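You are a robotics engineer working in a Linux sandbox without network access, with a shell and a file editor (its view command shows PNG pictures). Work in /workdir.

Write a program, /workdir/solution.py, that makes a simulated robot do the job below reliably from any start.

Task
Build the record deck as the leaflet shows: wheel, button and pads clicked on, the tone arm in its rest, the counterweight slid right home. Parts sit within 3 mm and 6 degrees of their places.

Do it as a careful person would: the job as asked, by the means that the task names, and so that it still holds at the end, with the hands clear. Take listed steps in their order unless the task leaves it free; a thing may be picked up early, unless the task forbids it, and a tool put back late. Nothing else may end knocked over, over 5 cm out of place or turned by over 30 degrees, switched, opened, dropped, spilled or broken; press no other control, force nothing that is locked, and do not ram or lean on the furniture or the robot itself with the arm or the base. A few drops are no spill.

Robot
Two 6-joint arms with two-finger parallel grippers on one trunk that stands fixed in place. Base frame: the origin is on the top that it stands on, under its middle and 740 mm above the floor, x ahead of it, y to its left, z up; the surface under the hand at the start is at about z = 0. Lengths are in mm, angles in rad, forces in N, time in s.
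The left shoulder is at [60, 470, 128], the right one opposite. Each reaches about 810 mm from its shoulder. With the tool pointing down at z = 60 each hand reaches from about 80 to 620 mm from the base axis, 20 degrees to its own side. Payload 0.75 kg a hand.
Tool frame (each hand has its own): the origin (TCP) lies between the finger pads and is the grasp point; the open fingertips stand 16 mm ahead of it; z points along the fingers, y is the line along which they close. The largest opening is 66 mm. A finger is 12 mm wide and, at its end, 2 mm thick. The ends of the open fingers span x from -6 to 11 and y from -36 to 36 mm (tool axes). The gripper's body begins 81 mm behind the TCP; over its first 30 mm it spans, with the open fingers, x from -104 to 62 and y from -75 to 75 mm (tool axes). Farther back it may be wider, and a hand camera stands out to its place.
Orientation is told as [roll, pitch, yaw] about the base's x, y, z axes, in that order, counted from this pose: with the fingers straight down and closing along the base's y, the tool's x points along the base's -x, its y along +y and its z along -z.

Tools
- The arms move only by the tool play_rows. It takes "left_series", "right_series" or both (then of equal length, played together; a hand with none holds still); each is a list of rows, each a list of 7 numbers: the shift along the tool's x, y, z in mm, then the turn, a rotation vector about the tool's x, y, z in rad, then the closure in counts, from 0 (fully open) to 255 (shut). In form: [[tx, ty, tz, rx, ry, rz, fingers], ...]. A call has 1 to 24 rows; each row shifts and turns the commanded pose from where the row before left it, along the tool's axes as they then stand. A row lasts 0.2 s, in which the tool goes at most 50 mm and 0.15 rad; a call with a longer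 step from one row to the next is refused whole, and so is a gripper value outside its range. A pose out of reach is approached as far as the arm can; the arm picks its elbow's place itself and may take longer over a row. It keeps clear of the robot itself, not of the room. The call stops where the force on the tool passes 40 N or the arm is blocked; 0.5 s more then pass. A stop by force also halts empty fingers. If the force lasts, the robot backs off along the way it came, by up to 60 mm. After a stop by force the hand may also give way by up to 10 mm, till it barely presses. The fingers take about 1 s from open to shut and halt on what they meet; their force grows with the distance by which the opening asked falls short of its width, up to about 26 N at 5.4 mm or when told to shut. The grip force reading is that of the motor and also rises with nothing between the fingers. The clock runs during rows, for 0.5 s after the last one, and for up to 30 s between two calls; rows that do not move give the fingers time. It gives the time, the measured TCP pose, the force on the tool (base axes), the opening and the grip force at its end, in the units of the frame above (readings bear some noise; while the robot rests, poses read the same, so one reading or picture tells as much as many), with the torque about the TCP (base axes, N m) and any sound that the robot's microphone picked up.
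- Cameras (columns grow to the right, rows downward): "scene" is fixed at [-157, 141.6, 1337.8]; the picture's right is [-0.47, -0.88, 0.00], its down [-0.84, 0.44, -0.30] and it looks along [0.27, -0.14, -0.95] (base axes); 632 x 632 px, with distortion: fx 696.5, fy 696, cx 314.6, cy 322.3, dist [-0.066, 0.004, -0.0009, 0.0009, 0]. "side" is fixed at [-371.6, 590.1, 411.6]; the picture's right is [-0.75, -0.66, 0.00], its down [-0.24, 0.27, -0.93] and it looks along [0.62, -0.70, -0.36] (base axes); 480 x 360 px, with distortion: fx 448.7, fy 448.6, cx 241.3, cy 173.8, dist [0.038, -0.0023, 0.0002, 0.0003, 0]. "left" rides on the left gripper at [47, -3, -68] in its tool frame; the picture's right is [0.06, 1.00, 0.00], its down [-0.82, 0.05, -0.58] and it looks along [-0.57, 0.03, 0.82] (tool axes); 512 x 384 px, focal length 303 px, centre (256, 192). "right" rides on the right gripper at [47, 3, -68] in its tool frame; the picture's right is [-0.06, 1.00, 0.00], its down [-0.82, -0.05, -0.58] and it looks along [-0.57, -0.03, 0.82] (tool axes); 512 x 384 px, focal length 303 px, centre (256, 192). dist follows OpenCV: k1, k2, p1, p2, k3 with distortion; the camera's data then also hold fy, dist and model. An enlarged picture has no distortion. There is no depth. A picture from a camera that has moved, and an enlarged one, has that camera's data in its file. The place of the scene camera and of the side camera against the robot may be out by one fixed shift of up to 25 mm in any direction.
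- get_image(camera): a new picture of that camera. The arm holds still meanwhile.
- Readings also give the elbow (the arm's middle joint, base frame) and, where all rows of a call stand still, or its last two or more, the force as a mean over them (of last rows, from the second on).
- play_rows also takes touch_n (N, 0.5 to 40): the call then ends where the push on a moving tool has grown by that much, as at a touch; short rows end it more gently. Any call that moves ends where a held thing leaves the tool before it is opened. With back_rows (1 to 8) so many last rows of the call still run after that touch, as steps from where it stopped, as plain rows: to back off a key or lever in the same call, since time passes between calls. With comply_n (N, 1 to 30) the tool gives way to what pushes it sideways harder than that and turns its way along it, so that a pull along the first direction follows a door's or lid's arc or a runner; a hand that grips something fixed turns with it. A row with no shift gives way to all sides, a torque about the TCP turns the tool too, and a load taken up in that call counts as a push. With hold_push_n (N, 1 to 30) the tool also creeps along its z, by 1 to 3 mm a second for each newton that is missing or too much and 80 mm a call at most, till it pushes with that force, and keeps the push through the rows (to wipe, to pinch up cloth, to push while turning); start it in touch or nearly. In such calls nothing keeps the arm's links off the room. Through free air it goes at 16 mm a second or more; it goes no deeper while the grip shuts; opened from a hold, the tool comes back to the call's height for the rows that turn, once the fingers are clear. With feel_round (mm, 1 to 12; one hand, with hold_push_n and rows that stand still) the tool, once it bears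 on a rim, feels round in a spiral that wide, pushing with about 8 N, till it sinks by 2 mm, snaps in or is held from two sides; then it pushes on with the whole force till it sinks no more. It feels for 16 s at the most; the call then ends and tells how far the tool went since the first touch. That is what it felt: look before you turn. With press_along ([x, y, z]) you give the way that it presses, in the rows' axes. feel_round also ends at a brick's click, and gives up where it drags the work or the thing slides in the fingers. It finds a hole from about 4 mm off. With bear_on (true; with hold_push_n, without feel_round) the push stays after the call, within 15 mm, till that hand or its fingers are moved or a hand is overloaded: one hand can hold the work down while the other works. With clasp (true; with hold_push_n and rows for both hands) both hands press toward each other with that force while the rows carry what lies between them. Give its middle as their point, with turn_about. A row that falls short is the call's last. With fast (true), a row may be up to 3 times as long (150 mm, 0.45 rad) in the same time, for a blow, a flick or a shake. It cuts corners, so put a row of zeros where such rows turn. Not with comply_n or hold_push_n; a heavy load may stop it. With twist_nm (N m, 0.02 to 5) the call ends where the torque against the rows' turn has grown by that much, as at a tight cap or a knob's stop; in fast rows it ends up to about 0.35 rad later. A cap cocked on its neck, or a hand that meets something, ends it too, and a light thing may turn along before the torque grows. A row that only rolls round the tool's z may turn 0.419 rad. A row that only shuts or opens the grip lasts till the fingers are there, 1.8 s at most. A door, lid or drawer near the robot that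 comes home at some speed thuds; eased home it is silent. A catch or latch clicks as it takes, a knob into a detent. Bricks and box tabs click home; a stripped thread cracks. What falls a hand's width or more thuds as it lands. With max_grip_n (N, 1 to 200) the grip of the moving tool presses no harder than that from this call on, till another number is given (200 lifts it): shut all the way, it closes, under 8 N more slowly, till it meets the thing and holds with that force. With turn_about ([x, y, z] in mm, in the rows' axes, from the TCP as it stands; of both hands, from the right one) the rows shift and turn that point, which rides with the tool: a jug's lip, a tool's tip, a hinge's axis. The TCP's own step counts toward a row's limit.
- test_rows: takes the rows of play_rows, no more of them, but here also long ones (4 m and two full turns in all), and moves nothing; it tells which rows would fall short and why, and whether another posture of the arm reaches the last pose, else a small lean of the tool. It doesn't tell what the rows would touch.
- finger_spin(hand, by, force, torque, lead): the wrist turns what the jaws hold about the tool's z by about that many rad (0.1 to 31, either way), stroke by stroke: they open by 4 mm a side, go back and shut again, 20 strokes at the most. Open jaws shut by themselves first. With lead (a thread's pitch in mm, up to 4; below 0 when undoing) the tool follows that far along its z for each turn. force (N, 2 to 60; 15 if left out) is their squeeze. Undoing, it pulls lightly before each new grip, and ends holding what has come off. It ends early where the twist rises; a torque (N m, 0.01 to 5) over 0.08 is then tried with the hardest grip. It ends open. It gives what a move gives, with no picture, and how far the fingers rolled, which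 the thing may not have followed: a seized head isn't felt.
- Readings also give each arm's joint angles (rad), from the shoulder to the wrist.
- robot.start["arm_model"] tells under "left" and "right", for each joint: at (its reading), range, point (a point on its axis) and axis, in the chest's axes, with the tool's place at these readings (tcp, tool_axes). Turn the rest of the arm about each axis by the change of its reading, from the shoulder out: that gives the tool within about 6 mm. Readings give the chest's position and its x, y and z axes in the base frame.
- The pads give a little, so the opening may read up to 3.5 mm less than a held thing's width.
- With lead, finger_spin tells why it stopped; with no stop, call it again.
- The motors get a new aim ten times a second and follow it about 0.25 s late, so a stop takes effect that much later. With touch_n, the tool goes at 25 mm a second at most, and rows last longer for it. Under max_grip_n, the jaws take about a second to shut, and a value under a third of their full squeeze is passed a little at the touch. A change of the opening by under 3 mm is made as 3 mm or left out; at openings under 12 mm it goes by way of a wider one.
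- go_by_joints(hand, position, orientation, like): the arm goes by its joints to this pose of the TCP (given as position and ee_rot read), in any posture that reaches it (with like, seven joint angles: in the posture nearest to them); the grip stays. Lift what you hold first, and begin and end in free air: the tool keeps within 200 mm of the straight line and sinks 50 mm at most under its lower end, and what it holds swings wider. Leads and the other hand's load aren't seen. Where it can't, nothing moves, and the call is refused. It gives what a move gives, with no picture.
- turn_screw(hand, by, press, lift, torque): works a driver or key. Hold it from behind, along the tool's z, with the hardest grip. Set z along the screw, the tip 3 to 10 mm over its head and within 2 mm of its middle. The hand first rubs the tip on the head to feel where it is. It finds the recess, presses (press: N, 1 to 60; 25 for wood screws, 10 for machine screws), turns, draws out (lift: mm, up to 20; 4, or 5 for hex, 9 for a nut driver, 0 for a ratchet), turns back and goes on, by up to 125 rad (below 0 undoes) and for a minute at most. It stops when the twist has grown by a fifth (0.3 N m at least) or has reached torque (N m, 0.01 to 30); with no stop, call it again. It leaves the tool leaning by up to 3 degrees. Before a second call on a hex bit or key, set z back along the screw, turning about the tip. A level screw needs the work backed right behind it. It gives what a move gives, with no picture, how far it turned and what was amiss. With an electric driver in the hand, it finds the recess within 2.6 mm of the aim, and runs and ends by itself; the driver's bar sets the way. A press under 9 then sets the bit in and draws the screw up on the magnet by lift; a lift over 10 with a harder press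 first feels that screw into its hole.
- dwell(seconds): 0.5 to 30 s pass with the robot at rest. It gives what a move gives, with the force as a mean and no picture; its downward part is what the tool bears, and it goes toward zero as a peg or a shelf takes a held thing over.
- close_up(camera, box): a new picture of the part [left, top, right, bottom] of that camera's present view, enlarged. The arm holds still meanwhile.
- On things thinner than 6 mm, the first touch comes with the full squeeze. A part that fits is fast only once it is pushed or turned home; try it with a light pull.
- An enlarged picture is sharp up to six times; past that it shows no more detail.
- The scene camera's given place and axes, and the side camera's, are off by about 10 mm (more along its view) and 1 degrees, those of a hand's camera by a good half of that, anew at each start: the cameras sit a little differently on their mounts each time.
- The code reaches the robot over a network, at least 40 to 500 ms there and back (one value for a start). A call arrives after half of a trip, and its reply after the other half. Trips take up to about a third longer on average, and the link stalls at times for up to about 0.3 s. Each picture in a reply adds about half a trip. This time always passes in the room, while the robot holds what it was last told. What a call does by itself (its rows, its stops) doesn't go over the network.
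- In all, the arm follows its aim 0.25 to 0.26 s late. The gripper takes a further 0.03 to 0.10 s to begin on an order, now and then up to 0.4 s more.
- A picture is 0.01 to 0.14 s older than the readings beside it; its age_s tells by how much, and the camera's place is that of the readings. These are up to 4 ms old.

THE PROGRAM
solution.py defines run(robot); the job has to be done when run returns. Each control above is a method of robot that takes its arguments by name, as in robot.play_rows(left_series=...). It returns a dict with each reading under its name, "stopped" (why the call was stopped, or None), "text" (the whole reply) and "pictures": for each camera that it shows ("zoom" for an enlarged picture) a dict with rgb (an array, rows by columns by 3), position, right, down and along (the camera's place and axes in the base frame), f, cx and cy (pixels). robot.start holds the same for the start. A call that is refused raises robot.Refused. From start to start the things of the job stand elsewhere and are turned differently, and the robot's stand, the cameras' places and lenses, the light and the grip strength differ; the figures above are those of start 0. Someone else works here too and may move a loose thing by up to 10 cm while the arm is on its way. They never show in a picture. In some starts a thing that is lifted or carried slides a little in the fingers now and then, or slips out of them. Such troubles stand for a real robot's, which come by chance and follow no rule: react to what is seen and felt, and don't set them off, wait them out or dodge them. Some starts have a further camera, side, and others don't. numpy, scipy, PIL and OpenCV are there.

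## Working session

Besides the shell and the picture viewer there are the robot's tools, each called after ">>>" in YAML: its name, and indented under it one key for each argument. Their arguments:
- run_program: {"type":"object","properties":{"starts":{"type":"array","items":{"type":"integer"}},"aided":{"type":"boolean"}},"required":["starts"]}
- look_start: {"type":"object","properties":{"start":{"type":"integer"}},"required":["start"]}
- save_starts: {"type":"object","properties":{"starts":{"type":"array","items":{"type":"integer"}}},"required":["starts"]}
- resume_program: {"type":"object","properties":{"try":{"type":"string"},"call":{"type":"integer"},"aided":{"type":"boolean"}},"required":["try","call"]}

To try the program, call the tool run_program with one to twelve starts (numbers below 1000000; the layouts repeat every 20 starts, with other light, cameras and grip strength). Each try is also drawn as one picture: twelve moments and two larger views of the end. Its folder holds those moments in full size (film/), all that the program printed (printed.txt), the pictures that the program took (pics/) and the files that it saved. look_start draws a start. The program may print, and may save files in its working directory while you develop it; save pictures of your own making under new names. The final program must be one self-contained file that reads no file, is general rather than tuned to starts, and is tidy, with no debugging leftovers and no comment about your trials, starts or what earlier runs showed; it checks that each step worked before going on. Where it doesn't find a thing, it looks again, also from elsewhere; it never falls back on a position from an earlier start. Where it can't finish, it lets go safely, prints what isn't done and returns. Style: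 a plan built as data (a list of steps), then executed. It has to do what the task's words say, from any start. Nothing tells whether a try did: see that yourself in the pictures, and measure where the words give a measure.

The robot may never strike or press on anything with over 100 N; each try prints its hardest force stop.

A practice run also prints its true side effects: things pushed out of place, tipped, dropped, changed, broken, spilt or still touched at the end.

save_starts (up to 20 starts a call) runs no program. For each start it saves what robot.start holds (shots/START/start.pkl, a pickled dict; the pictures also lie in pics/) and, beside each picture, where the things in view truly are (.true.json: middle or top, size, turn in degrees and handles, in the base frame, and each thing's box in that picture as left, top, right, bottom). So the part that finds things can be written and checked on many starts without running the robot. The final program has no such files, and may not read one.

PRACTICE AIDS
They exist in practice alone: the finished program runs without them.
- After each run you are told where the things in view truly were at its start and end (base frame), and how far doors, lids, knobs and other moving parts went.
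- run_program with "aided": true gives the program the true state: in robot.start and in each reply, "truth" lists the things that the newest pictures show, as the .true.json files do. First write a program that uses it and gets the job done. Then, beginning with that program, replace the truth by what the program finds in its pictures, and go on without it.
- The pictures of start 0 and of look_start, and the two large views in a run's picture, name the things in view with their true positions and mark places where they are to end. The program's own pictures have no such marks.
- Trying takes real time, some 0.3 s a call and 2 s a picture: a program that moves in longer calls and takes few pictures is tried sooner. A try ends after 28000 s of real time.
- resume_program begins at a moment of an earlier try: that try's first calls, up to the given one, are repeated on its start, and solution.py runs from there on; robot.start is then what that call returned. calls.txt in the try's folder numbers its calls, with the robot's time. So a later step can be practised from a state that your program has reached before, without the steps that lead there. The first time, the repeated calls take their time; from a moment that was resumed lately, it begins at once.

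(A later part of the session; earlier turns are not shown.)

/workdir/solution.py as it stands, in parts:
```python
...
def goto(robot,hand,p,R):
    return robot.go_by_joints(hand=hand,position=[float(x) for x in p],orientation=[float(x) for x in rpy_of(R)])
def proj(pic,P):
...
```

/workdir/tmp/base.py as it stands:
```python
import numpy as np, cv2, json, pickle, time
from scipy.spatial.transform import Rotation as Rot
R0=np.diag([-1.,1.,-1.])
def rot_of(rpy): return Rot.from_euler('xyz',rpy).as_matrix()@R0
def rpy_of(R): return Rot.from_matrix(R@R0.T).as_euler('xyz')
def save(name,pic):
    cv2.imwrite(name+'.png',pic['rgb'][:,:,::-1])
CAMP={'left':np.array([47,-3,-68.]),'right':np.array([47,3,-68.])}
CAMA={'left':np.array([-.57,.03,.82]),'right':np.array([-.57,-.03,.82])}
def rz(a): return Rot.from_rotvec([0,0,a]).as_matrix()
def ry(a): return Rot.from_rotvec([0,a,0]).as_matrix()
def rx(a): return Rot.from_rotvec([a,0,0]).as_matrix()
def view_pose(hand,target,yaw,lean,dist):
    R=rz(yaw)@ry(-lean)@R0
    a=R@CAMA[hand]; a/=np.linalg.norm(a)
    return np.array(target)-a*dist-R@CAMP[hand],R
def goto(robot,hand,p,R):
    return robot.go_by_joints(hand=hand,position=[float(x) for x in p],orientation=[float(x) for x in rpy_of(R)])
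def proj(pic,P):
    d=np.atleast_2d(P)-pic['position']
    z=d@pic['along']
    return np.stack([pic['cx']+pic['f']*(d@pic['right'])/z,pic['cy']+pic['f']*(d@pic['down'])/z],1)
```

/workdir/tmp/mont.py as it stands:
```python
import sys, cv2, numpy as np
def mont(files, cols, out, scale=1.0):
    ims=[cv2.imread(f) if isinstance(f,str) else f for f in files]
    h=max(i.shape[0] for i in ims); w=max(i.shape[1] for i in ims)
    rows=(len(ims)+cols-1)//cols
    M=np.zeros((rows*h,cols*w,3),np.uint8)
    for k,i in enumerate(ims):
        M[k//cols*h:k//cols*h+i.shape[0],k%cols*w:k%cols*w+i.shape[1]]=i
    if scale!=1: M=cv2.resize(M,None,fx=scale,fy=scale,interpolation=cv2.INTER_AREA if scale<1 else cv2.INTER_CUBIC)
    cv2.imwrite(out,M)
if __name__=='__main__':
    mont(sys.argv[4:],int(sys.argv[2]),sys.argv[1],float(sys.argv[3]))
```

View /workdir/tmp/m1.png

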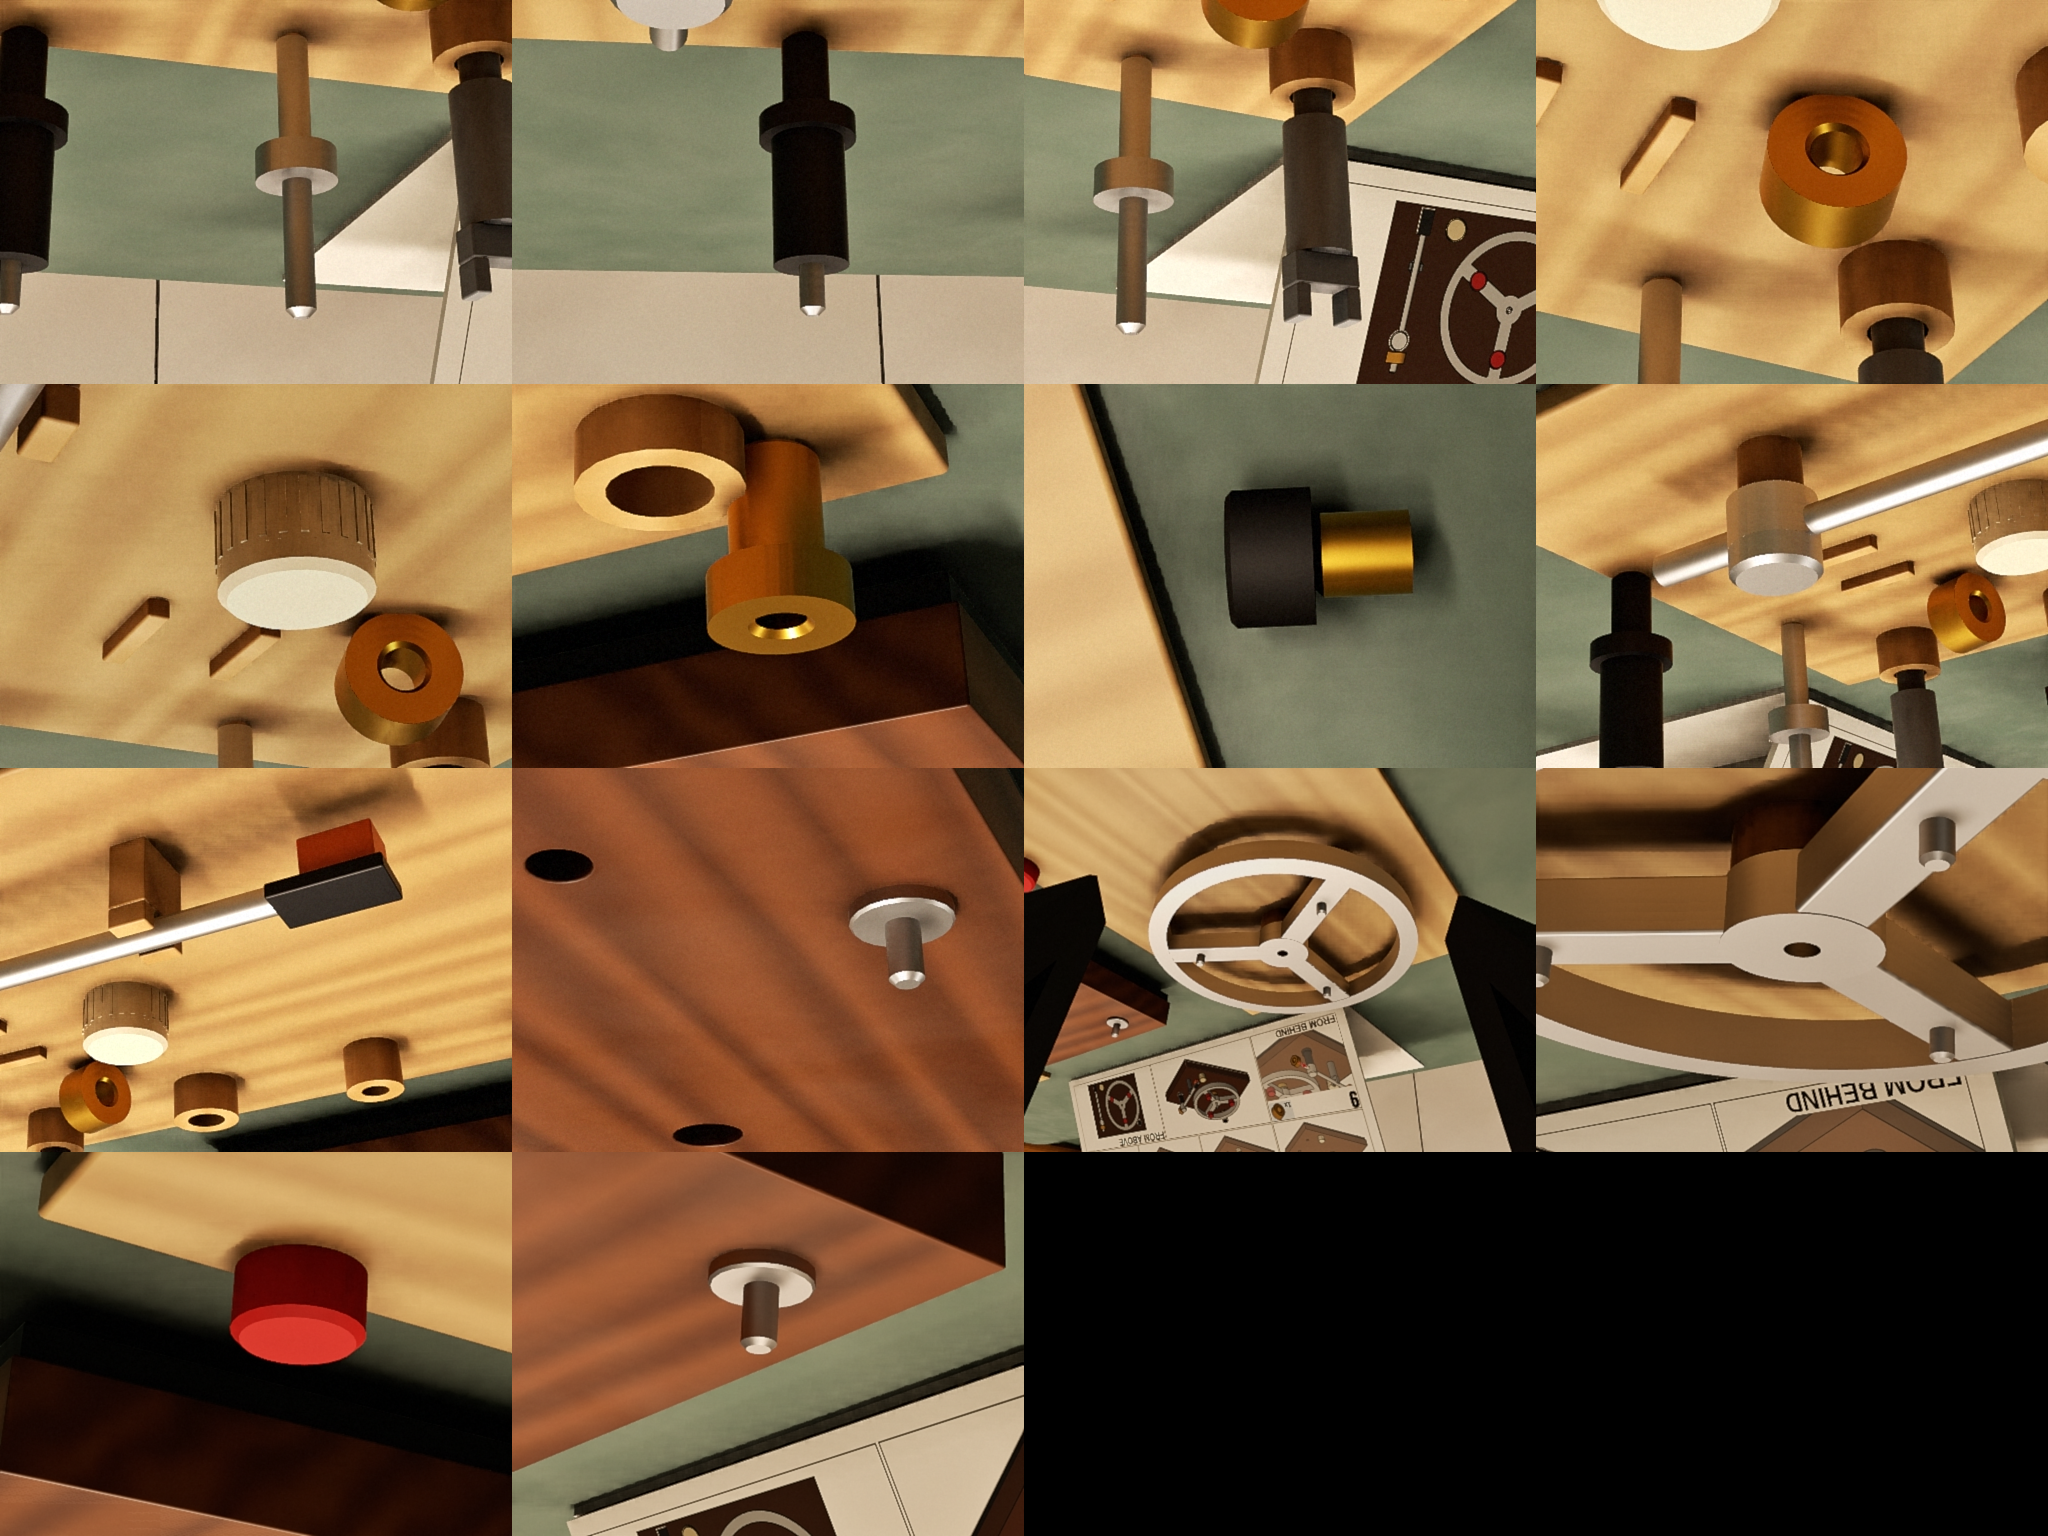

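```bash
cd /workdir
mkdir -p src dev; cat > src/10_geometry.py <<'E'
# ---------------------------------------------------------------- geometry

X, Y, Z = np.eye(3)
DEG = math.pi / 180


def unit(v):
    v = np.asarray(v, float)
    return v / (np.linalg.norm(v, axis=-1, keepdims=True) + 1e-12)


def norm(v):
    return float(np.linalg.norm(v))


def turn(vector):
    """The rotation matrix of a rotation vector."""
    return cv2.Rodrigues(np.asarray(vector, float))[0]


def turn_of(rotation):
    return Rotation.from_matrix(rotation[:3, :3]).as_rotvec()


def angle_between(a, b):
    return math.acos(float(np.clip(unit(a) @ unit(b), -1, 1)))


def swing(a, b):
    """The shortest rotation that takes direction a to direction b."""
    axis = np.cross(a, b)
    if norm(axis) < 1e-9:
        axis = np.cross(a, X if abs(unit(a)[0]) < 0.9 else Y)
    return turn(unit(axis) * angle_between(a, b))


def wrap(angle, period=2 * math.pi):
    return (angle + period / 2) % period - period / 2


def pose(position=(0, 0, 0), rotation=None):
    T = np.eye(4)
    T[:3, 3] = position
    if rotation is not None:
        T[:3, :3] = rotation
    return T


def inv(T):
    return pose(-T[:3, :3].T @ T[:3, 3], T[:3, :3].T)


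def apply(T, points):
    return np.asarray(points, float) @ T[:3, :3].T + T[:3, 3]


def shifted(T, shift):
    return pose(T[:3, 3] + shift, T[:3, :3])


def nudged(T, step, about=None):
    """T shifted by step[:3] and turned by step[3:] about a point, all in the outer frame."""
    about = T[:3, 3] if about is None else about
    R = turn(step[3:])
    return pose(about + step[:3] + R @ (T[:3, 3] - about), R @ T[:3, :3])


def difference(A, B):
    """The step that nudges B onto A."""
    return np.r_[A[:3, 3] - B[:3, 3], turn_of(A[:3, :3] @ B[:3, :3].T)]


def heading(T):
    return math.atan2(T[1, 0], T[0, 0])
E
cat > src/20_shapes.py <<'E'
# ---------------------------------------------------------------- solids and their outlines

class Lathe:
    """A turned solid about its z axis: an outer profile of (radius, z), and rims of its bore."""

    def __init__(self, profile, rims=(), bore=0.0, place=None, paint=None):
        self.profile = np.array(profile, float)
        self.rims = np.array(list(profile) + list(rims), float)
        self.bore = bore
        self.place = np.eye(4) if place is None else place
        self.back = inv(self.place)
        self.paint = paint

    def depth(self, points):
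        """How far points lie inside (below zero: outside)."""
        p = apply(self.back, points)
        r, z = np.hypot(p[..., 0], p[..., 1]), p[..., 2]
        radii, heights = self.profile.T
        radial = np.interp(z, heights + 1e-6 * np.arange(len(heights)), radii) - r
        if self.bore:
            radial = np.minimum(radial, r - self.bore)
        return np.minimum(radial, np.minimum(z - heights[0], heights[-1] - z))

    def outline(self, eye, step):
        points, tangents = [], []
        for r, z in self.rims:
            n = max(12, int(2 * math.pi * r / step))
            a = (np.arange(n) + 0.5) * 2 * math.pi / n
            points.append(np.c_[r * np.cos(a), r * np.sin(a), np.full(n, z)])
            tangents.append(np.c_[-np.sin(a), np.cos(a), np.zeros(n)])
        e = apply(self.back, eye)
        for (r0, z0), (r1, z1) in zip(self.profile, self.profile[1:]):
            if z1 - z0 < 1.5 or abs(r1 - r0) > 1e-6 or math.hypot(e[0], e[1]) < 1.05 * r0:
                continue
            n = max(2, int((z1 - z0) / step))
            z = z0 + (np.arange(n) + 0.5) * (z1 - z0) / n
            for side in (-1, 1):
                a = math.atan2(e[1], e[0]) + side * math.acos(r0 / math.hypot(e[0], e[1]))
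                points.append(np.c_[np.full(n, r0 * math.cos(a)), np.full(n, r0 * math.sin(a)), z])
                tangents.append(np.tile(Z, (n, 1)))
        return apply(self.place, np.vstack(points)), np.vstack(tangents) @ self.place[:3, :3].T

    def skin(self, step):
        """Points all over the surface, with their normals."""
        points, normals = [], []
        closed = np.vstack([[self.bore, self.profile[0, 1]], self.profile, [self.bore, self.profile[-1, 1]]])
        for p, q in zip(closed, closed[1:]):
            if norm(q - p) < 1e-6:
                continue
            along = unit(q - p)
            m = max(1, round(norm(q - p) / step))
            for r, z in p + np.outer((np.arange(m) + 0.5) / m, q - p):
                a = np.linspace(0, 2 * math.pi, max(4, int(2 * math.pi * r / step)), endpoint=False)
                points.append(np.c_[r * np.cos(a), r * np.sin(a), np.full(len(a), z)])
                normals.append(np.c_[along[1] * np.cos(a), along[1] * np.sin(a), np.full(len(a), -along[0])])
        return apply(self.place, np.vstack(points)), np.vstack(normals) @ self.place[:3, :3].T


class Block:
    """A box between two corners."""

    def __init__(self, low, high, place=None, paint=None):
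        self.low, self.high = np.array(low, float), np.array(high, float)
        self.place = np.eye(4) if place is None else place
        self.back = inv(self.place)
        self.paint = paint

    def depth(self, points):
        p = apply(self.back, points)
        return np.minimum(p - self.low, self.high - p).min(axis=-1)

    def outline(self, eye, step):
        points, tangents = [], []
        for k in range(3):
            i, j = (k + 1) % 3, (k + 2) % 3
            n = max(2, min(40, int((self.high[k] - self.low[k]) / step)))
            for u, v in itertools.product((self.low[i], self.high[i]), (self.low[j], self.high[j])):
                p = np.empty((n, 3))
                p[:, i], p[:, j] = u, v
                p[:, k] = self.low[k] + (np.arange(n) + 0.5) / n * (self.high[k] - self.low[k])
                points.append(p)
                tangents.append(np.tile(np.eye(3)[k], (n, 1)))
        return apply(self.place, np.vstack(points)), np.vstack(tangents) @ self.place[:3, :3].T

    def skin(self, step):
        points, normals = [], []
        ticks = [np.linspace(a, b, max(2, round((b - a) / step) + 1)) for a, b in zip(self.low, self.high)]
        for k, (side, level) in itertools.product(range(3), ((-1, self.low), (1, self.high))):
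            grid = np.meshgrid(*[[level[k]] if i == k else ticks[i] for i in range(3)])
            points.append(np.c_[tuple(g.ravel() for g in grid)])
            normals.append(np.tile(side * np.eye(3)[k], (len(points[-1]), 1)))
        return apply(self.place, np.vstack(points)), np.vstack(normals) @ self.place[:3, :3].T


class Shape:
    """A rigid thing made of solids."""

    RAY = np.r_[0.4, 0.8, 1.4, 2.2, 3.2, np.arange(4.5, 30, 2), np.arange(31, 90, 4)]

    def __init__(self, *solids):
        self.solids = solids

    def depth(self, points):
        return np.max([s.depth(points) for s in self.solids], axis=0)

    def hides(self, points, eye, reach=1.0):
        """Which points the shape hides from the eye."""
        rays = points[:, None] + unit(eye - points)[:, None] * (reach * self.RAY)[:, None]
        return (self.depth(rays) > 0.06).any(axis=1)

    def outline(self, eye, step):
        """Points and tangents of the edges that are seen from the eye."""
        parts = [s.outline(eye, step) for s in self.solids]
        points, tangents = (np.vstack(p) for p in zip(*parts))
        seen = ~self.hides(points, eye) & (self.depth(points) < 0.06)
        return points[seen], tangents[seen]
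E
cat > src/30_views.py <<'E'
# ---------------------------------------------------------------- pictures and edge fitting

class View:
    """One undistorted picture with the pose of its camera (x right, y down, z along)."""

    def __init__(self, picture, camera=None):
        self.rgb = np.asarray(picture["rgb"], np.float32)
        self.f, self.centre = float(picture["f"]), np.array([picture["cx"], picture["cy"]]) - 0.5
        axes = Rotation.from_matrix(np.c_[picture["right"], picture["down"], picture["along"]]).as_matrix()
        self.told = pose(picture["position"], axes)
        self.camera = self.told if camera is None else camera
        self.size = np.array(self.rgb.shape[1::-1])
        self.covered = np.zeros(self.rgb.shape[:2], np.uint8)
        self.blurs = {}

    @property
    def eye(self):
        return self.camera[:3, 3]

    def pixels(self, points):
        p = apply(inv(self.camera), points)
        return self.centre + self.f * p[..., :2] / np.maximum(p[..., 2:], 1.0)

    def on_level(self, pixels, z):
        """Where the rays through some pixels meet the level z."""
        flat = (np.asarray(pixels, float) - self.centre) / self.f
        rays = np.concatenate([flat, np.ones_like(flat[..., :1])], axis=-1) @ self.camera[:3, :3].T
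        return self.eye + rays * (z - self.eye[2]) / rays[..., 2:]

    def shows(self, pixels, margin=2):
        inside = ((pixels > margin) & (pixels < self.size - 1 - margin)).all(axis=-1)
        at = np.clip(np.round(pixels), 0, self.size - 1).astype(int)
        return inside & (self.covered[at[..., 1], at[..., 0]] == 0)

    def colours(self, pixels, blur=0.8):
        if blur not in self.blurs:
            self.blurs[blur] = cv2.GaussianBlur(self.rgb, (0, 0), blur)
        grid = np.asarray(pixels, np.float32).reshape(len(pixels), -1, 2)
        found = cv2.remap(self.blurs[blur], grid, None, cv2.INTER_LINEAR, borderMode=cv2.BORDER_REPLICATE)
        return found.reshape(*np.shape(pixels)[:-1], 3)

    def trace(self, points, tangents):
        """Pixels and unit normals of edge points, and which of them the picture shows."""
        pixels = self.pixels(points)
        along = self.pixels(points + 0.05 * tangents) - pixels
        scale = 0.05 * self.f / np.linalg.norm(points - self.eye, axis=1)
        keep = self.shows(pixels) & (np.linalg.norm(along, axis=1) > 0.2 * scale)
        return pixels, unit(along)[:, ::-1] * (1, -1), keep

    def slopes(self, pixels, normals, reach):
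        """Offsets along each normal, and the edge strength (0 to 1) at each of them."""
        pitch = max(0.5, reach / 16)
        blur = 0.8 if pitch < 1 else 1.5 if pitch < 2 else 3.0
        offsets = np.arange(-round(reach / pitch) - 2, round(reach / pitch) + 3) * pitch
        line = pixels[:, None] + offsets[:, None] * normals[:, None]
        side = normals[:, None, ::-1] * (2 * blur, -2 * blur)
        colour = sum(self.colours(line + k * side, blur) for k in (-1, 0, 1)) / 3
        slope = np.linalg.norm(colour[:, 2:] - colour[:, :-2], axis=2) * blur / (2 * pitch)
        slope *= self.shows(line[:, 1:-1], 1)
        return offsets[1:-1], slope


def edge_peaks(view, pixels, normals, reach):
    """The places (sub-pixel) and strengths of the edges that cross each normal."""
    offsets, slope = view.slopes(pixels, normals, reach)
    left, mid, right = slope[:, :-2], slope[:, 1:-1], slope[:, 2:]
    peak = (mid >= left) & (mid > right) & (left > 0) & (right > 0)
    shift = 0.5 * (left - right) / np.minimum(left - 2 * mid + right, -1e-6)
    places = offsets[1:-1] + np.where(peak, shift, 0) * (offsets[1] - offsets[0])
    strength = np.maximum(mid - 1.0, 0)
    return places, np.where(peak, strength / (strength + 6.0), 0)


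def edge_rows(view, points, normals, about):
    """How the pixels of points move along their normals under a step about a point."""
    p = apply(inv(view.camera), points)
    pull = np.c_[normals, -(normals * p[:, :2]).sum(axis=1) / p[:, 2]] * view.f / p[:, 2:]
    pull = pull @ view.camera[:3, :3].T
    return np.c_[pull, np.cross(points - about, pull)]


def seen_edges(shape, T, view, step, hidden=None):
    points, tangents = shape.outline(apply(inv(T), view.eye), step)
    points, tangents = apply(T, points), tangents @ T[:3, :3].T
    pixels, normals, keep = view.trace(points, tangents)
    if hidden is not None and keep.any():
        keep[keep] = ~hidden(points[keep], view.eye)
    return points[keep], pixels[keep], normals[keep]


def fit(shape, T, views, slack, reach, step=1.0, hidden=None, about=None):
    """Moves a shape from pose T onto the edges in some views.

    slack is the 6 x 6 covariance of the step (shift, turn about the point `about`), and
    reach is how far off, in mm, the edges may lie at first. Gives the pose, the mean edge
    support (0 to 1), and the information matrix that the edges gave.
    """
    start, stiffness = T, np.linalg.inv(slack)
    centre = apply(inv(T), T[:3, 3] if about is None else about)
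    support, information = 0.0, np.zeros((6, 6))
    finest = min(norm(apply(T, centre) - v.eye) / v.f for v in views)
    rounds = max(2, int(math.log(max(reach / (2.5 * finest), 1)) / math.log(1.7)) + 3)
    for level in range(rounds):
        about, measured = apply(T, centre), []
        for view in views:
            points, pixels, normals = seen_edges(shape, T, view, step, hidden)
            if len(points) < 6:
                continue
            width = max(2.5, reach / 1.7 ** level * view.f / np.median(np.linalg.norm(points - view.eye, axis=1)))
            measured.append((edge_rows(view, points, normals, about), width,
                             *edge_peaks(view, pixels, normals, 1.5 * width)))
        if not measured:
            return start, 0.0, np.zeros((6, 6))
        drift = np.r_[about - apply(start, centre), turn_of(T[:3, :3] @ start[:3, :3].T)]
        move = np.zeros(6)
        for spread in (0.6, 0.5, 0.4, 0.33):
            information, gain, scores = np.zeros((6, 6)), np.zeros(6), []
            for rows, width, places, strength in measured:
                sigma = spread * width
                weight = strength * np.exp(-0.5 * ((places - (rows @ move)[:, None]) / sigma) ** 2)
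                scores.append(weight.max(axis=1))
                total = weight.sum(axis=1)
                target = (weight * places).sum(axis=1) / (total + 1e-9)
                trust = scores[-1] / (scores[-1] + 0.25) / (4 * sigma ** 2)
                information += rows.T @ (rows * trust[:, None])
                gain += rows.T @ (trust * target)
            move = np.linalg.solve(information + stiffness, gain - stiffness @ drift)
        T, support = nudged(T, move, about), float(np.concatenate(scores).mean())
    return T, support, information


def spread(shift, tilt, spin=None, axis=Z, rise=None):
    """A covariance for a step: shift in mm (rise: along the axis), tilt and spin about the axis in rad."""
    along = np.outer(axis, axis)
    across = np.eye(3) - along
    C = np.zeros((6, 6))
    C[:3, :3] = shift ** 2 * across + (shift if rise is None else rise) ** 2 * along
    C[3:, 3:] = tilt ** 2 * across + (tilt if spin is None else spin) ** 2 * along
    return C
E
cat > src/00_head.py <<'E'
import itertools
import math

import cv2
import numpy as np
from scipy.spatial.transform import Rotation
E
cat > dev/lib.py <<'E'
import glob, json, os, sys, pickle, time
import numpy as np, cv2
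np.set_printoptions(precision=3,suppress=True,linewidth=170)
for _f in sorted(glob.glob('/workdir/src/*.py')):
    exec(compile(open(_f).read(),_f,'exec'))
sys.path.insert(0,'/workdir/tmp')
from mont import mont
def loadpic(path):
    path=path[:-4] if path.endswith('.png') else path
    d=json.load(open(path+'.json')); d={k:(np.array(v) if isinstance(v,list) else v) for k,v in d.items()}
    d['rgb']=cv2.imread(path+'.png')[:,:,::-1].copy(); return d
def draw(view,items,scale=1,step=0.5):
    im=np.clip(view.rgb[:,:,::-1],0,255).astype(np.uint8).copy()
    if scale!=1: im=cv2.resize(im,None,fx=scale,fy=scale,interpolation=cv2.INTER_CUBIC)
    for it in items:
        shape,T=it[:2]; col=it[2] if len(it)>2 else (255,0,255)
        _,px,_=seen_edges(shape,T,view,step)
        for p in px:
            x,y=np.round((p+.5)*scale-.5).astype(int); im[y,x]=col
    return im
E
cat > dev/plinth0.py <<'E'
exec(open('dev/lib.py').read())
v=View(loadpic('runs/002_start0/pics/010_zoom'))
c=np.array([[641,866],[1072,653],[1245,947],[806,1177]])-632.
print(v.on_level(c,38))
obj=np.array([[100,135],[100,-135],[-100,-135],[-100,135]],float)
H=cv2.getPerspectiveTransform(c.astype(np.float32),obj.astype(np.float32))
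h=np.array([[885,935],[1055,761],[1125,880],[709,885],[1101,978]])-632.
print(cv2.perspectiveTransform(h[None],H))
E
python3 dev/plinth0.py
```

```text
[[ 378.334  112.343   38.   ]
 [ 381.264 -159.101   38.   ]
 [ 181.302 -160.137   38.   ]
 [ 177.363  109.379   38.   ]]
[[[  0.613  35.717]
  [ 46.564 -95.125]
  [-34.163 -95.606]
  [ 72.355 107.205]
  [-77.73  -56.594]]]
```

```bash
cd /workdir; cat > dev/zero.py <<'E'
exec(open('dev/lib.py').read())
for s in (0,3,7):
  d=pickle.load(open(f'shots/{s}/start.pkl','rb'))
  for h in ('left','right'):
    m=d['arm_model'][h]; T=np.eye(4); print(s,h,d[h+'_position'],d['chest position'],d['left_elbow'])
    for j in range(7):
        p=apply(T,m['point'][j]); a=T[:3,:3]@m['axis'][j]
        print('  ',j,p,a)
        R=turn(-np.array(m['axis'][j])*m['at'][j]); P=np.array(m['point'][j]); T=T@pose(P-R@P,R)
    print('  tcp',apply(T,m['tcp']),(T[:3,:3]@np.array(m['tool_axes']).T).T.ravel())
E
python3 dev/zero.py | head -36
python3 - <<'E'
import pickle,numpy as np
for s in range(20):
    d=pickle.load(open(f'/workdir/shots/{s}/start.pkl','rb')); p=d['pictures']['scene']
    print(s,d['left_position'],d['right_position'],p['position'],round(p['f']),p['rgb'].shape,'side' in d['pictures'],d['pictures']['left']['f'],d['pictures']['left']['rgb'].shape)
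E
```

```text
0 left [352.6, 37.1, 227.1] [-0.0, 0.0, 128.0] [203.9, 257.1, 294.0]
   0 [ 60. 470. -48.] [ 0.  0. -1.]
   1 [ 60. 470.   0.] [0. 1. 0.]
   2 [ 60. 470.   0.] [0. 0. 0.]
   3 [119.531 470.023 300.037] [ 0.  1. -0.]
   4 [119.451 469.976 500.015] [ 0. -0. -1.]
   5 [119.405 470.022 599.992] [ 0.  1. -0.]
   6 [119.394 469.968 704.806] [ 0. -0. -1.]
  tcp [119.223 469.972 799.717] [ 1.    -0.001  0.001  0.001  1.     0.    -0.001  0.     1.   ]
0 right [412.1, -393.0, 229.9] [-0.0, 0.0, 128.0] [203.9, 257.1, 294.0]
   0 [  60. -470.  -48.] [0. 0. 1.]
   1 [  60. -470.    0.] [0. 1. 0.]
   2 [  60. -470.    0.] [0. 0. 0.]
   3 [ 119.556 -470.043  299.986] [0. 1. 0.]
   4 [ 119.557 -469.989  500.024] [ 0. -0.  1.]
   5 [ 119.508 -469.962  600.043] [-0.  1. -0.]
   6 [ 119.515 -470.012  704.85 ] [ 0. -0.  1.]
  tcp [ 119.516 -469.994  799.855] [ 1.     0.001  0.001 -0.001  1.    -0.    -0.001 -0.     1.   ]
3 left [348.1, 65.4, 227.0] [-0.1, 0.1, 127.9] [182.0, 299.1, 351.2]
   0 [ 60. 470. -48.] [ 0.  0. -1.]
   1 [ 60. 470.   0.] [0. 1. 0.]
   2 [ 60. 470.   0.] [0. 0. 0.]
   3 [119.539 470.044 300.006] [0. 1. 0.]
   4 [119.449 470.049 499.996] [ 0. -0. -1.]
   5 [119.511 470.023 600.005] [ 0.  1. -0.]
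   6 [119.525 470.06  704.719] [ 0. -0. -1.]
  tcp [119.5   470.034 799.731] [ 1.    -0.001  0.001  0.001  1.    -0.    -0.001  0.     1.   ]
3 right [334.2, -252.4, 282.6] [-0.1, 0.1, 127.9] [182.0, 299.1, 351.2]
   0 [  60. -470.  -48.] [0. 0. 1.]
   1 [  60. -470.    0.] [-0.  1.  0.]
   2 [  60. -470.    0.] [0. 0. 0.]
   3 [ 119.501 -469.964  300.062] [-0.  1. -0.]
   4 [ 119.53  -470.026  500.045] [-0. -0.  1.]
   5 [ 119.509 -470.048  600.114] [-0.  1.  0.]
   6 [ 119.499 -469.998  704.919] [ 0. -0.  1.]
  tcp [ 119.397 -470.013  799.922] [ 1.     0.001  0.001 -0.001  1.     0.    -0.001 -0.     1.   ]
0 [352.6, 37.1, 227.1] [412.1, -393.0, 229.9] [-157.   141.6 1337.8] 696 (632, 632, 3) True 302.8 (384, 512, 3)
1 [352.3, 35.2, 227.3] [336.4, -248.6, 279.9] [ -98.3  242.4 1372.7] 748 (632, 632, 3) True 302.8 (384, 512, 3)
2 [343.6, 85.7, 227.1] [292.9, -199.2, 274.7] [  78.1 -367.5 1328.4] 779 (632, 632, 3) True 302.8 (384, 512, 3)
3 [348.1, 65.4, 227.0] [334.2, -252.4, 282.6] [ 298.3   83.5 1047.7] 566 (632, 632, 3) True 302.8 (384, 512, 3)
4 [351.1, 45.8, 227.4] [296.8, -194.6, 309.0] [ 132.  -288.  1433.2] 787 (632, 632, 3) True 302.8 (384, 512, 3)
5 [348.8, 63.8, 227.3] [269.4, -230.3, 314.9] [-149.1  246.3 1323.2] 695 (632, 632, 3) True 302.8 (384, 512, 3)
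6 [346.4, 75.6, 228.1] [311.9, -169.4, 271.1] [  96.  -422.2 1330.7] 787 (632, 632, 3) True 302.8 (384, 512, 3)
7 [339.3, 100.1, 227.3] [288.5, -206.0, 304.4] [ 254.1  218.5 1023. ] 604 (632, 632, 3) True 302.8 (384, 512, 3)
8 [289.8, 16.9, 227.6] [284.6, -307.2, 356.0] [ -34.7  -61.1 1030.4] 531 (632, 632, 3) True 302.8 (384, 512, 3)
9 [396.8, 470.2, 290.7] [310.2, -281.4, 295.0] [ 220.7  250.1 1086.9] 553 (632, 632, 3) True 302.8 (384, 512, 3)
10 [332.8, 121.4, 228.7] [310.3, -170.3, 294.2] [-213.5  105.9 1298.4] 787 (632, 632, 3) True 302.8 (384, 512, 3)
11 [289.3, 30.3, 266.0] [314.4, -275.9, 305.0] [-229.1   37.  1317.6] 787 (632, 632, 3) True 302.8 (384, 512, 3)
12 [283.9, 62.5, 273.0] [345.4, -235.9, 229.7] [ -11.    31.6 1036.8] 623 (632, 632, 3) True 302.8 (384, 512, 3)
13 [345.9, 78.0, 228.0] [310.9, -169.5, 229.6] [-164.1  115.5 1328.8] 787 (632, 632, 3) True 302.8 (384, 512, 3)
14 [347.0, 72.4, 227.6] [336.6, -249.1, 271.9] [-130.7  -45.4 1320.1] 787 (632, 632, 3) True 302.8 (384, 512, 3)
15 [352.7, 37.7, 227.2] [415.4, -331.1, 250.6] [-111.9   61.3  981.4] 608 (632, 632, 3) True 302.8 (384, 512, 3)
16 [290.5, -0.1, 227.4] [325.6, -326.3, 308.0] [-225.9  243.8 1314.5] 787 (632, 632, 3) True 302.8 (384, 512, 3)
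17 [290.1, 3.5, 227.2] [363.6, -393.7, 310.9] [ -96.7 -111.2  991.4] 476 (632, 632, 3) True 302.8 (384, 512, 3)
18 [347.7, 68.7, 227.9] [344.9, -236.5, 229.9] [-100.1   27.7 1003.2] 556 (632, 632, 3) True 302.8 (384, 512, 3)
19 [341.0, 96.5, 228.3] [356.4, -219.3, 229.5] [ 211.5  152.1 1040.5] 587 (632, 632, 3) True 302.8 (384, 512, 3)
```

```bash
cd /workdir; cat > src/40_kinematics.py <<'E'
# ---------------------------------------------------------------- the arms' kinematics

SHOULDER = {"left": np.array([60.0, 470, 128]), "right": np.array([60.0, -470, 128])}
JOINT_AXES = (Z, Y, Y, Z, Y, Z)
LINKS = np.array([[0, 0, 0], [59.5, 0, 300], [0, 0, 200], [0, 0, 100], [0, 0, 105], [0, 0, 94.9]])
JOINT_RANGE = np.array([[-175, 175], [-104, 70], [2, 178], [-175, 175], [-105, 126], [-175, 175]]) * DEG
TOOL_DOWN = np.diag([-1.0, 1.0, -1.0])


def chain(hand, q):
    """The six joints' places and axes, and the tool's pose."""
    p, R, places, axes = SHOULDER[hand], np.eye(3), [], []
    for angle, axis, link in zip(q, JOINT_AXES, LINKS):
        places.append(p)
        axes.append(R @ axis)
        R = R @ turn(axis * angle)
        p = p + R @ link
    return np.array(places), np.array(axes), pose(p, R)


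def jacobian(hand, q):
    places, axes, T = chain(hand, q)
    return np.c_[np.cross(axes, T[:3, 3] - places), axes].T


def postures(hand, T):
    """The elbow-up joint angles (two wrist flips) that put the tool at T; none if out of reach."""
    wrist = T[:3, 3] - T[:3, 2] * LINKS[4:, 2].sum() - SHOULDER[hand]
    upper, fore, bend = norm(LINKS[1]), LINKS[2:4, 2].sum(), math.atan2(LINKS[1, 0], LINKS[1, 2])
    cosine = (wrist @ wrist - upper ** 2 - fore ** 2) / (2 * upper * fore)
    if abs(cosine) > 0.995:
        return []
    elbow = math.acos(cosine)
    waist = math.atan2(wrist[1], wrist[0])
    shoulder = (math.atan2(math.hypot(wrist[0], wrist[1]), wrist[2]) - bend
                - math.atan2(fore * math.sin(elbow), upper + fore * cosine))
    M = (turn(Z * waist) @ turn(Y * (shoulder + elbow + bend))).T @ T[:3, :3]
    roll, pitch = math.atan2(M[1, 2], M[0, 2]), math.acos(float(np.clip(M[2, 2], -1, 1)))
    spin = math.atan2(M[2, 1], -M[2, 0])
    return [np.array([waist, shoulder, elbow + bend, wrap(roll + flip), math.cos(flip) * pitch, wrap(spin + flip)])
            for flip in (0, math.pi)]


def joint_room(q):
    """The least distance of any joint from its end."""
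    return float(np.minimum(q - JOINT_RANGE[:, 0], JOINT_RANGE[:, 1] - q).min())


def told_pose(reply, hand):
    return pose(reply[hand + "_position"], Rotation.from_euler("xyz", reply[hand + "_ee_rot"]).as_matrix() @ TOOL_DOWN)


def joint_signs(hand):
    return np.array([-1, 1, 1, -1, 1, -1]) if hand == "left" else np.ones(6)


def told_joints(reply, hand):
    return np.delete(np.array(reply[hand + "_joint angles"], float), 2) * joint_signs(hand)
E
cat tmp/base.py src/00* src/10* src/40* > solution.py; cat >> solution.py <<'E'
def run(robot):
    rng=np.random.default_rng(1); D=np.radians; log=[]
    pl=[t for t in robot.start['truth'] if 'plinth' in t['name']][0]['centre']
    for hand,other in (('right','left'),('left','right')):
        robot.go_by_joints(hand=other,position=[250,420*(1 if other=='left' else -1),300],orientation=[0,0,0])
        n=0
        while n<24:
            t=np.array([pl[0],pl[1],38])+rng.uniform(-30,30,3)*[1,1,0]
            az=math.atan2(t[1]-SHOULDER[hand][1],t[0]-60)
            R=rz(az+D(rng.uniform(-90,90)))@ry(-D(rng.uniform(-25,30)))@rx(D(rng.uniform(-30,30)))@R0
            a=unit(R@CAMA[hand]); p=t-a*rng.uniform(220,380)-R@CAMP[hand]
            Q=postures(hand,pose(p,R))
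            if not Q or joint_room(Q[0])<0.1 or p[2]<130 or p[0]>400 or np.hypot(p[0],p[1])<200 or a[2]>-0.55: continue
            like=np.insert(Q[0]*joint_signs(hand),2,0)
            try: r=robot.go_by_joints(hand=hand,position=p.tolist(),orientation=rpy_of(R).tolist(),like=like.tolist())
            except robot.Refused as e: print(e); continue
            r=robot.dwell(seconds=1.0)
            pic=robot.get_image(camera=hand)['pictures'][hand]
            log.append(dict(hand=hand,cmd=pose(p,R),r={k:v for k,v in r.items() if k not in('truth','pictures')},pic=pic,pl=pl)); n+=1
        robot.go_by_joints(hand=hand,position=[250,420*(1 if hand=='left' else -1),300],orientation=[0,0,0])
    sc=robot.get_image(camera='scene')['pictures']['scene']
    px=proj(sc,np.array(pl)+np.array([[a,b,12] for a in(-115,115) for b in(-150,150)]))
    z=robot.close_up(camera='scene',box=[*px.min(0).tolist(),*px.max(0).tolist()])['pictures']['zoom']
    pickle.dump((log,z),open('log.pkl','wb'))
E
```

```text
(no output)
```

>>> run_program:
  starts: [0,1,2]
  aided: true

```text
start 0: the program ran to its end; ended at 168 s after 150 calls; force stops 0; side effects: none; picture: runs/005_start0/film.png
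truly, at the start (base frame, mm): brass bearing middle [186.0, -220.0, 24.0], turned -107.0 degrees; platter spindle middle [419.0, -274.0, 45.0], turned -104.0 degrees; spoked platter middle [340.0, 250.0, 31.0], turned -90.0 degrees; arm pillar middle [434.0, -340.0, 44.0], turned 39.0 degrees; arm rest middle [395.0, -235.0, 44.0], turned -90.0 degrees; silver tone arm middle [306.0, -375.0, 30.0], turned -90.0 degrees; counterweight middle [357.0, -269.0, 19.0], turned 109.0 degrees; drive wheel middle [131.0, -294.0, 12.0], turned 165.0 degrees; cream start button middle [322.0, -310.0, 17.0], turned -84.0 degrees; red record pad middle [151.0, 316.0, 10.0], turned 73.0 degrees; red record pad middle [42.0, 289.0, 6.0], turned -117.0 degrees; red record pad middle [204.0, 147.0, 14.0], turned -2.0 degrees; record deck plinth middle [270.0, -30.0, 26.0], turned -90.0 degrees; leaflet middle [562.0, 11.0, 133.0], turned -90.0 degrees; parts board middle [300.0, -310.0, 17.0], turned -90.0 degrees; parts board middle [300.0, 250.0, 14.0], turned -90.0 degrees
truly, at the end (base frame, mm): brass bearing middle [186.0, -220.0, 24.0], turned -107.0 degrees; platter spindle middle [419.0, -274.0, 45.0], turned -104.0 degrees; spoked platter middle [340.0, 250.0, 31.0], turned -90.0 degrees; arm pillar middle [434.0, -340.0, 44.0], turned 39.0 degrees; arm rest middle [395.0, -235.0, 44.0], turned -90.0 degrees; silver tone arm middle [306.0, -375.0, 30.0], turned -90.0 degrees; counterweight middle [357.0, -269.0, 19.0], turned 109.0 degrees; drive wheel middle [131.0, -294.0, 12.0], turned 165.0 degrees; cream start button middle [322.0, -310.0, 17.0], turned -84.0 degrees; red record pad middle [151.0, 316.0, 10.0], turned 73.0 degrees; red record pad middle [42.0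, 289.0, 6.0], turned -117.0 degrees; red record pad middle [204.0, 147.0, 14.0], turned -2.0 degrees; parts board middle [300.0, -310.0, 17.0], turned -90.0 degrees; parts board middle [300.0, 250.0, 14.0], turned -90.0 degrees

start 1: the program ran to its end; ended at 184 s after 150 calls; force stops 0; side effects: none; picture: runs/005_start1/film.png
truly, at the start (base frame, mm): brass bearing middle [237.0, -134.0, 10.0], turned -9.0 degrees; platter spindle middle [485.0, -256.0, 45.0], turned -99.0 degrees; spoked platter middle [373.0, 285.0, 31.0], turned -91.0 degrees; arm pillar middle [365.0, -436.0, 11.0], turned -2.0 degrees; arm rest middle [445.0, -185.0, 44.0], turned -90.0 degrees; silver tone arm middle [356.0, -325.0, 30.0], turned -90.0 degrees; counterweight middle [443.0, -226.0, 19.0], turned -156.0 degrees; drive wheel middle [246.0, -287.0, 19.0], turned 21.0 degrees; cream start button middle [379.0, -238.0, 17.0], turned -37.0 degrees; red record pad middle [220.0, 388.0, 14.0], turned -75.0 degrees; red record pad middle [133.0, 252.0, 6.0], turned -108.0 degrees; red record pad middle [227.0, 228.0, 14.0], turned -91.0 degrees; record deck plinth middle [320.0, 20.0, 26.0], turned -90.0 degrees; parts board middle [350.0, -260.0, 17.0], turned -90.0 degrees; leaflet middle [603.0, 78.0, 133.0], turned -89.0 degrees; parts board middle [333.0, 286.0, 14.0], turned -91.0 degrees
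truly, at the end (base frame, mm): brass bearing middle [237.0, -134.0, 10.0], turned -9.0 degrees; platter spindle middle [485.0, -256.0, 45.0], turned -99.0 degrees; spoked platter middle [373.0, 285.0, 31.0], turned -91.0 degrees; arm pillar middle [365.0, -436.0, 11.0], turned -2.0 degrees; arm rest middle [445.0, -185.0, 44.0], turned -90.0 degrees; silver tone arm middle [356.0, -325.0, 30.0], turned -90.0 degrees; counterweight middle [443.0, -226.0, 19.0], turned -156.0 degrees; drive wheel middle [246.0, -287.0, 19.0], turned 21.0 degrees; cream start button middle [379.0, -238.0, 17.0], turned -37.0 degrees; red record pad middle [220.0, 388.0, 14.0], turned -75.0 degrees; red record pad middle [133.0, 252.0, 6.0], turned -108.0 degrees; red record pad middle [227.0, 228.0, 14.0], turned -91.0 degrees; parts board middle [333.0, 286.0, 14.0], turned -91.0 degrees; parts board middle [350.0, -260.0, 17.0], turned -90.0 degrees

start 2: the program ran to its end; ended at 216 s after 150 calls; force stops 0; side effects: none; picture: runs/005_start2/film.png
truly, at the start (base frame, mm): brass bearing middle [200.0, -160.0, 16.0], turned 125.0 degrees; platter spindle middle [291.0, -144.0, 37.0], turned -46.0 degrees; spoked platter middle [374.0, 287.0, 31.0], turned -91.0 degrees; arm pillar middle [474.0, -246.0, 44.0], turned -102.0 degrees; arm rest middle [445.0, -185.0, 44.0], turned -90.0 degrees; silver tone arm middle [356.0, -325.0, 30.0], turned -90.0 degrees; counterweight middle [409.0, -290.0, 19.0], turned 155.0 degrees; drive wheel middle [237.0, -214.0, 20.0], turned -32.0 degrees; cream start button middle [385.0, -237.0, 17.0], turned 107.0 degrees; red record pad middle [236.0, 385.0, 14.0], turned 117.0 degrees; red record pad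 middle [204.0, 303.0, 14.0], turned 114.0 degrees; red record pad middle [208.0, 229.0, 14.0], turned -114.0 degrees; record deck plinth middle [320.0, 20.0, 26.0], turned -90.0 degrees; parts board middle [350.0, -260.0, 17.0], turned -90.0 degrees; leaflet middle [610.0, 20.0, 133.0], turned -90.0 degrees; parts board middle [334.0, 288.0, 14.0], turned -91.0 degrees
truly, at the end (base frame, mm): brass bearing middle [200.0, -160.0, 16.0], turned 125.0 degrees; platter spindle middle [291.0, -144.0, 37.0], turned -46.0 degrees; spoked platter middle [374.0, 287.0, 31.0], turned -91.0 degrees; arm pillar middle [474.0, -246.0, 44.0], turned -102.0 degrees; arm rest middle [445.0, -185.0, 44.0], turned -90.0 degrees; silver tone arm middle [356.0, -325.0, 30.0], turned -90.0 degrees; counterweight middle [409.0, -290.0, 19.0], turned 155.0 degrees; drive wheel middle [237.0, -214.0, 20.0], turned -32.0 degrees; cream start button middle [385.0, -237.0, 17.0], turned 107.0 degrees; red record pad middle [236.0, 385.0, 14.0], turned 117.0 degrees; red record pad middle [204.0, 303.0, 14.0], turned 114.0 degrees; red record pad middle [208.0, 229.0, 14.0], turned -114.0 degrees; parts board middle [334.0, 288.0, 14.0], turned -91.0 degrees; parts board middle [350.0, -260.0, 17.0], turned -90.0 degrees
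```

```bash
cd /workdir; ls runs; ls runs/005*; python3 tmp/mont.py tmp/m1.png 4 0.7 $(ls runs/005*/pics/*_right.png | head -13 | tail -12)
```

```text
002_start0
003_start0
004_start0
005_start0
005_start1
005_start2
runs/005_start0:
calls.txt
film
film.png
log.pkl
pics
printed.txt
solution.py

runs/005_start1:
calls.txt
film
film.png
log.pkl
pics
printed.txt
solution.py

runs/005_start2:
calls.txt
film
film.png
log.pkl
pics
printed.txt
solution.py
```

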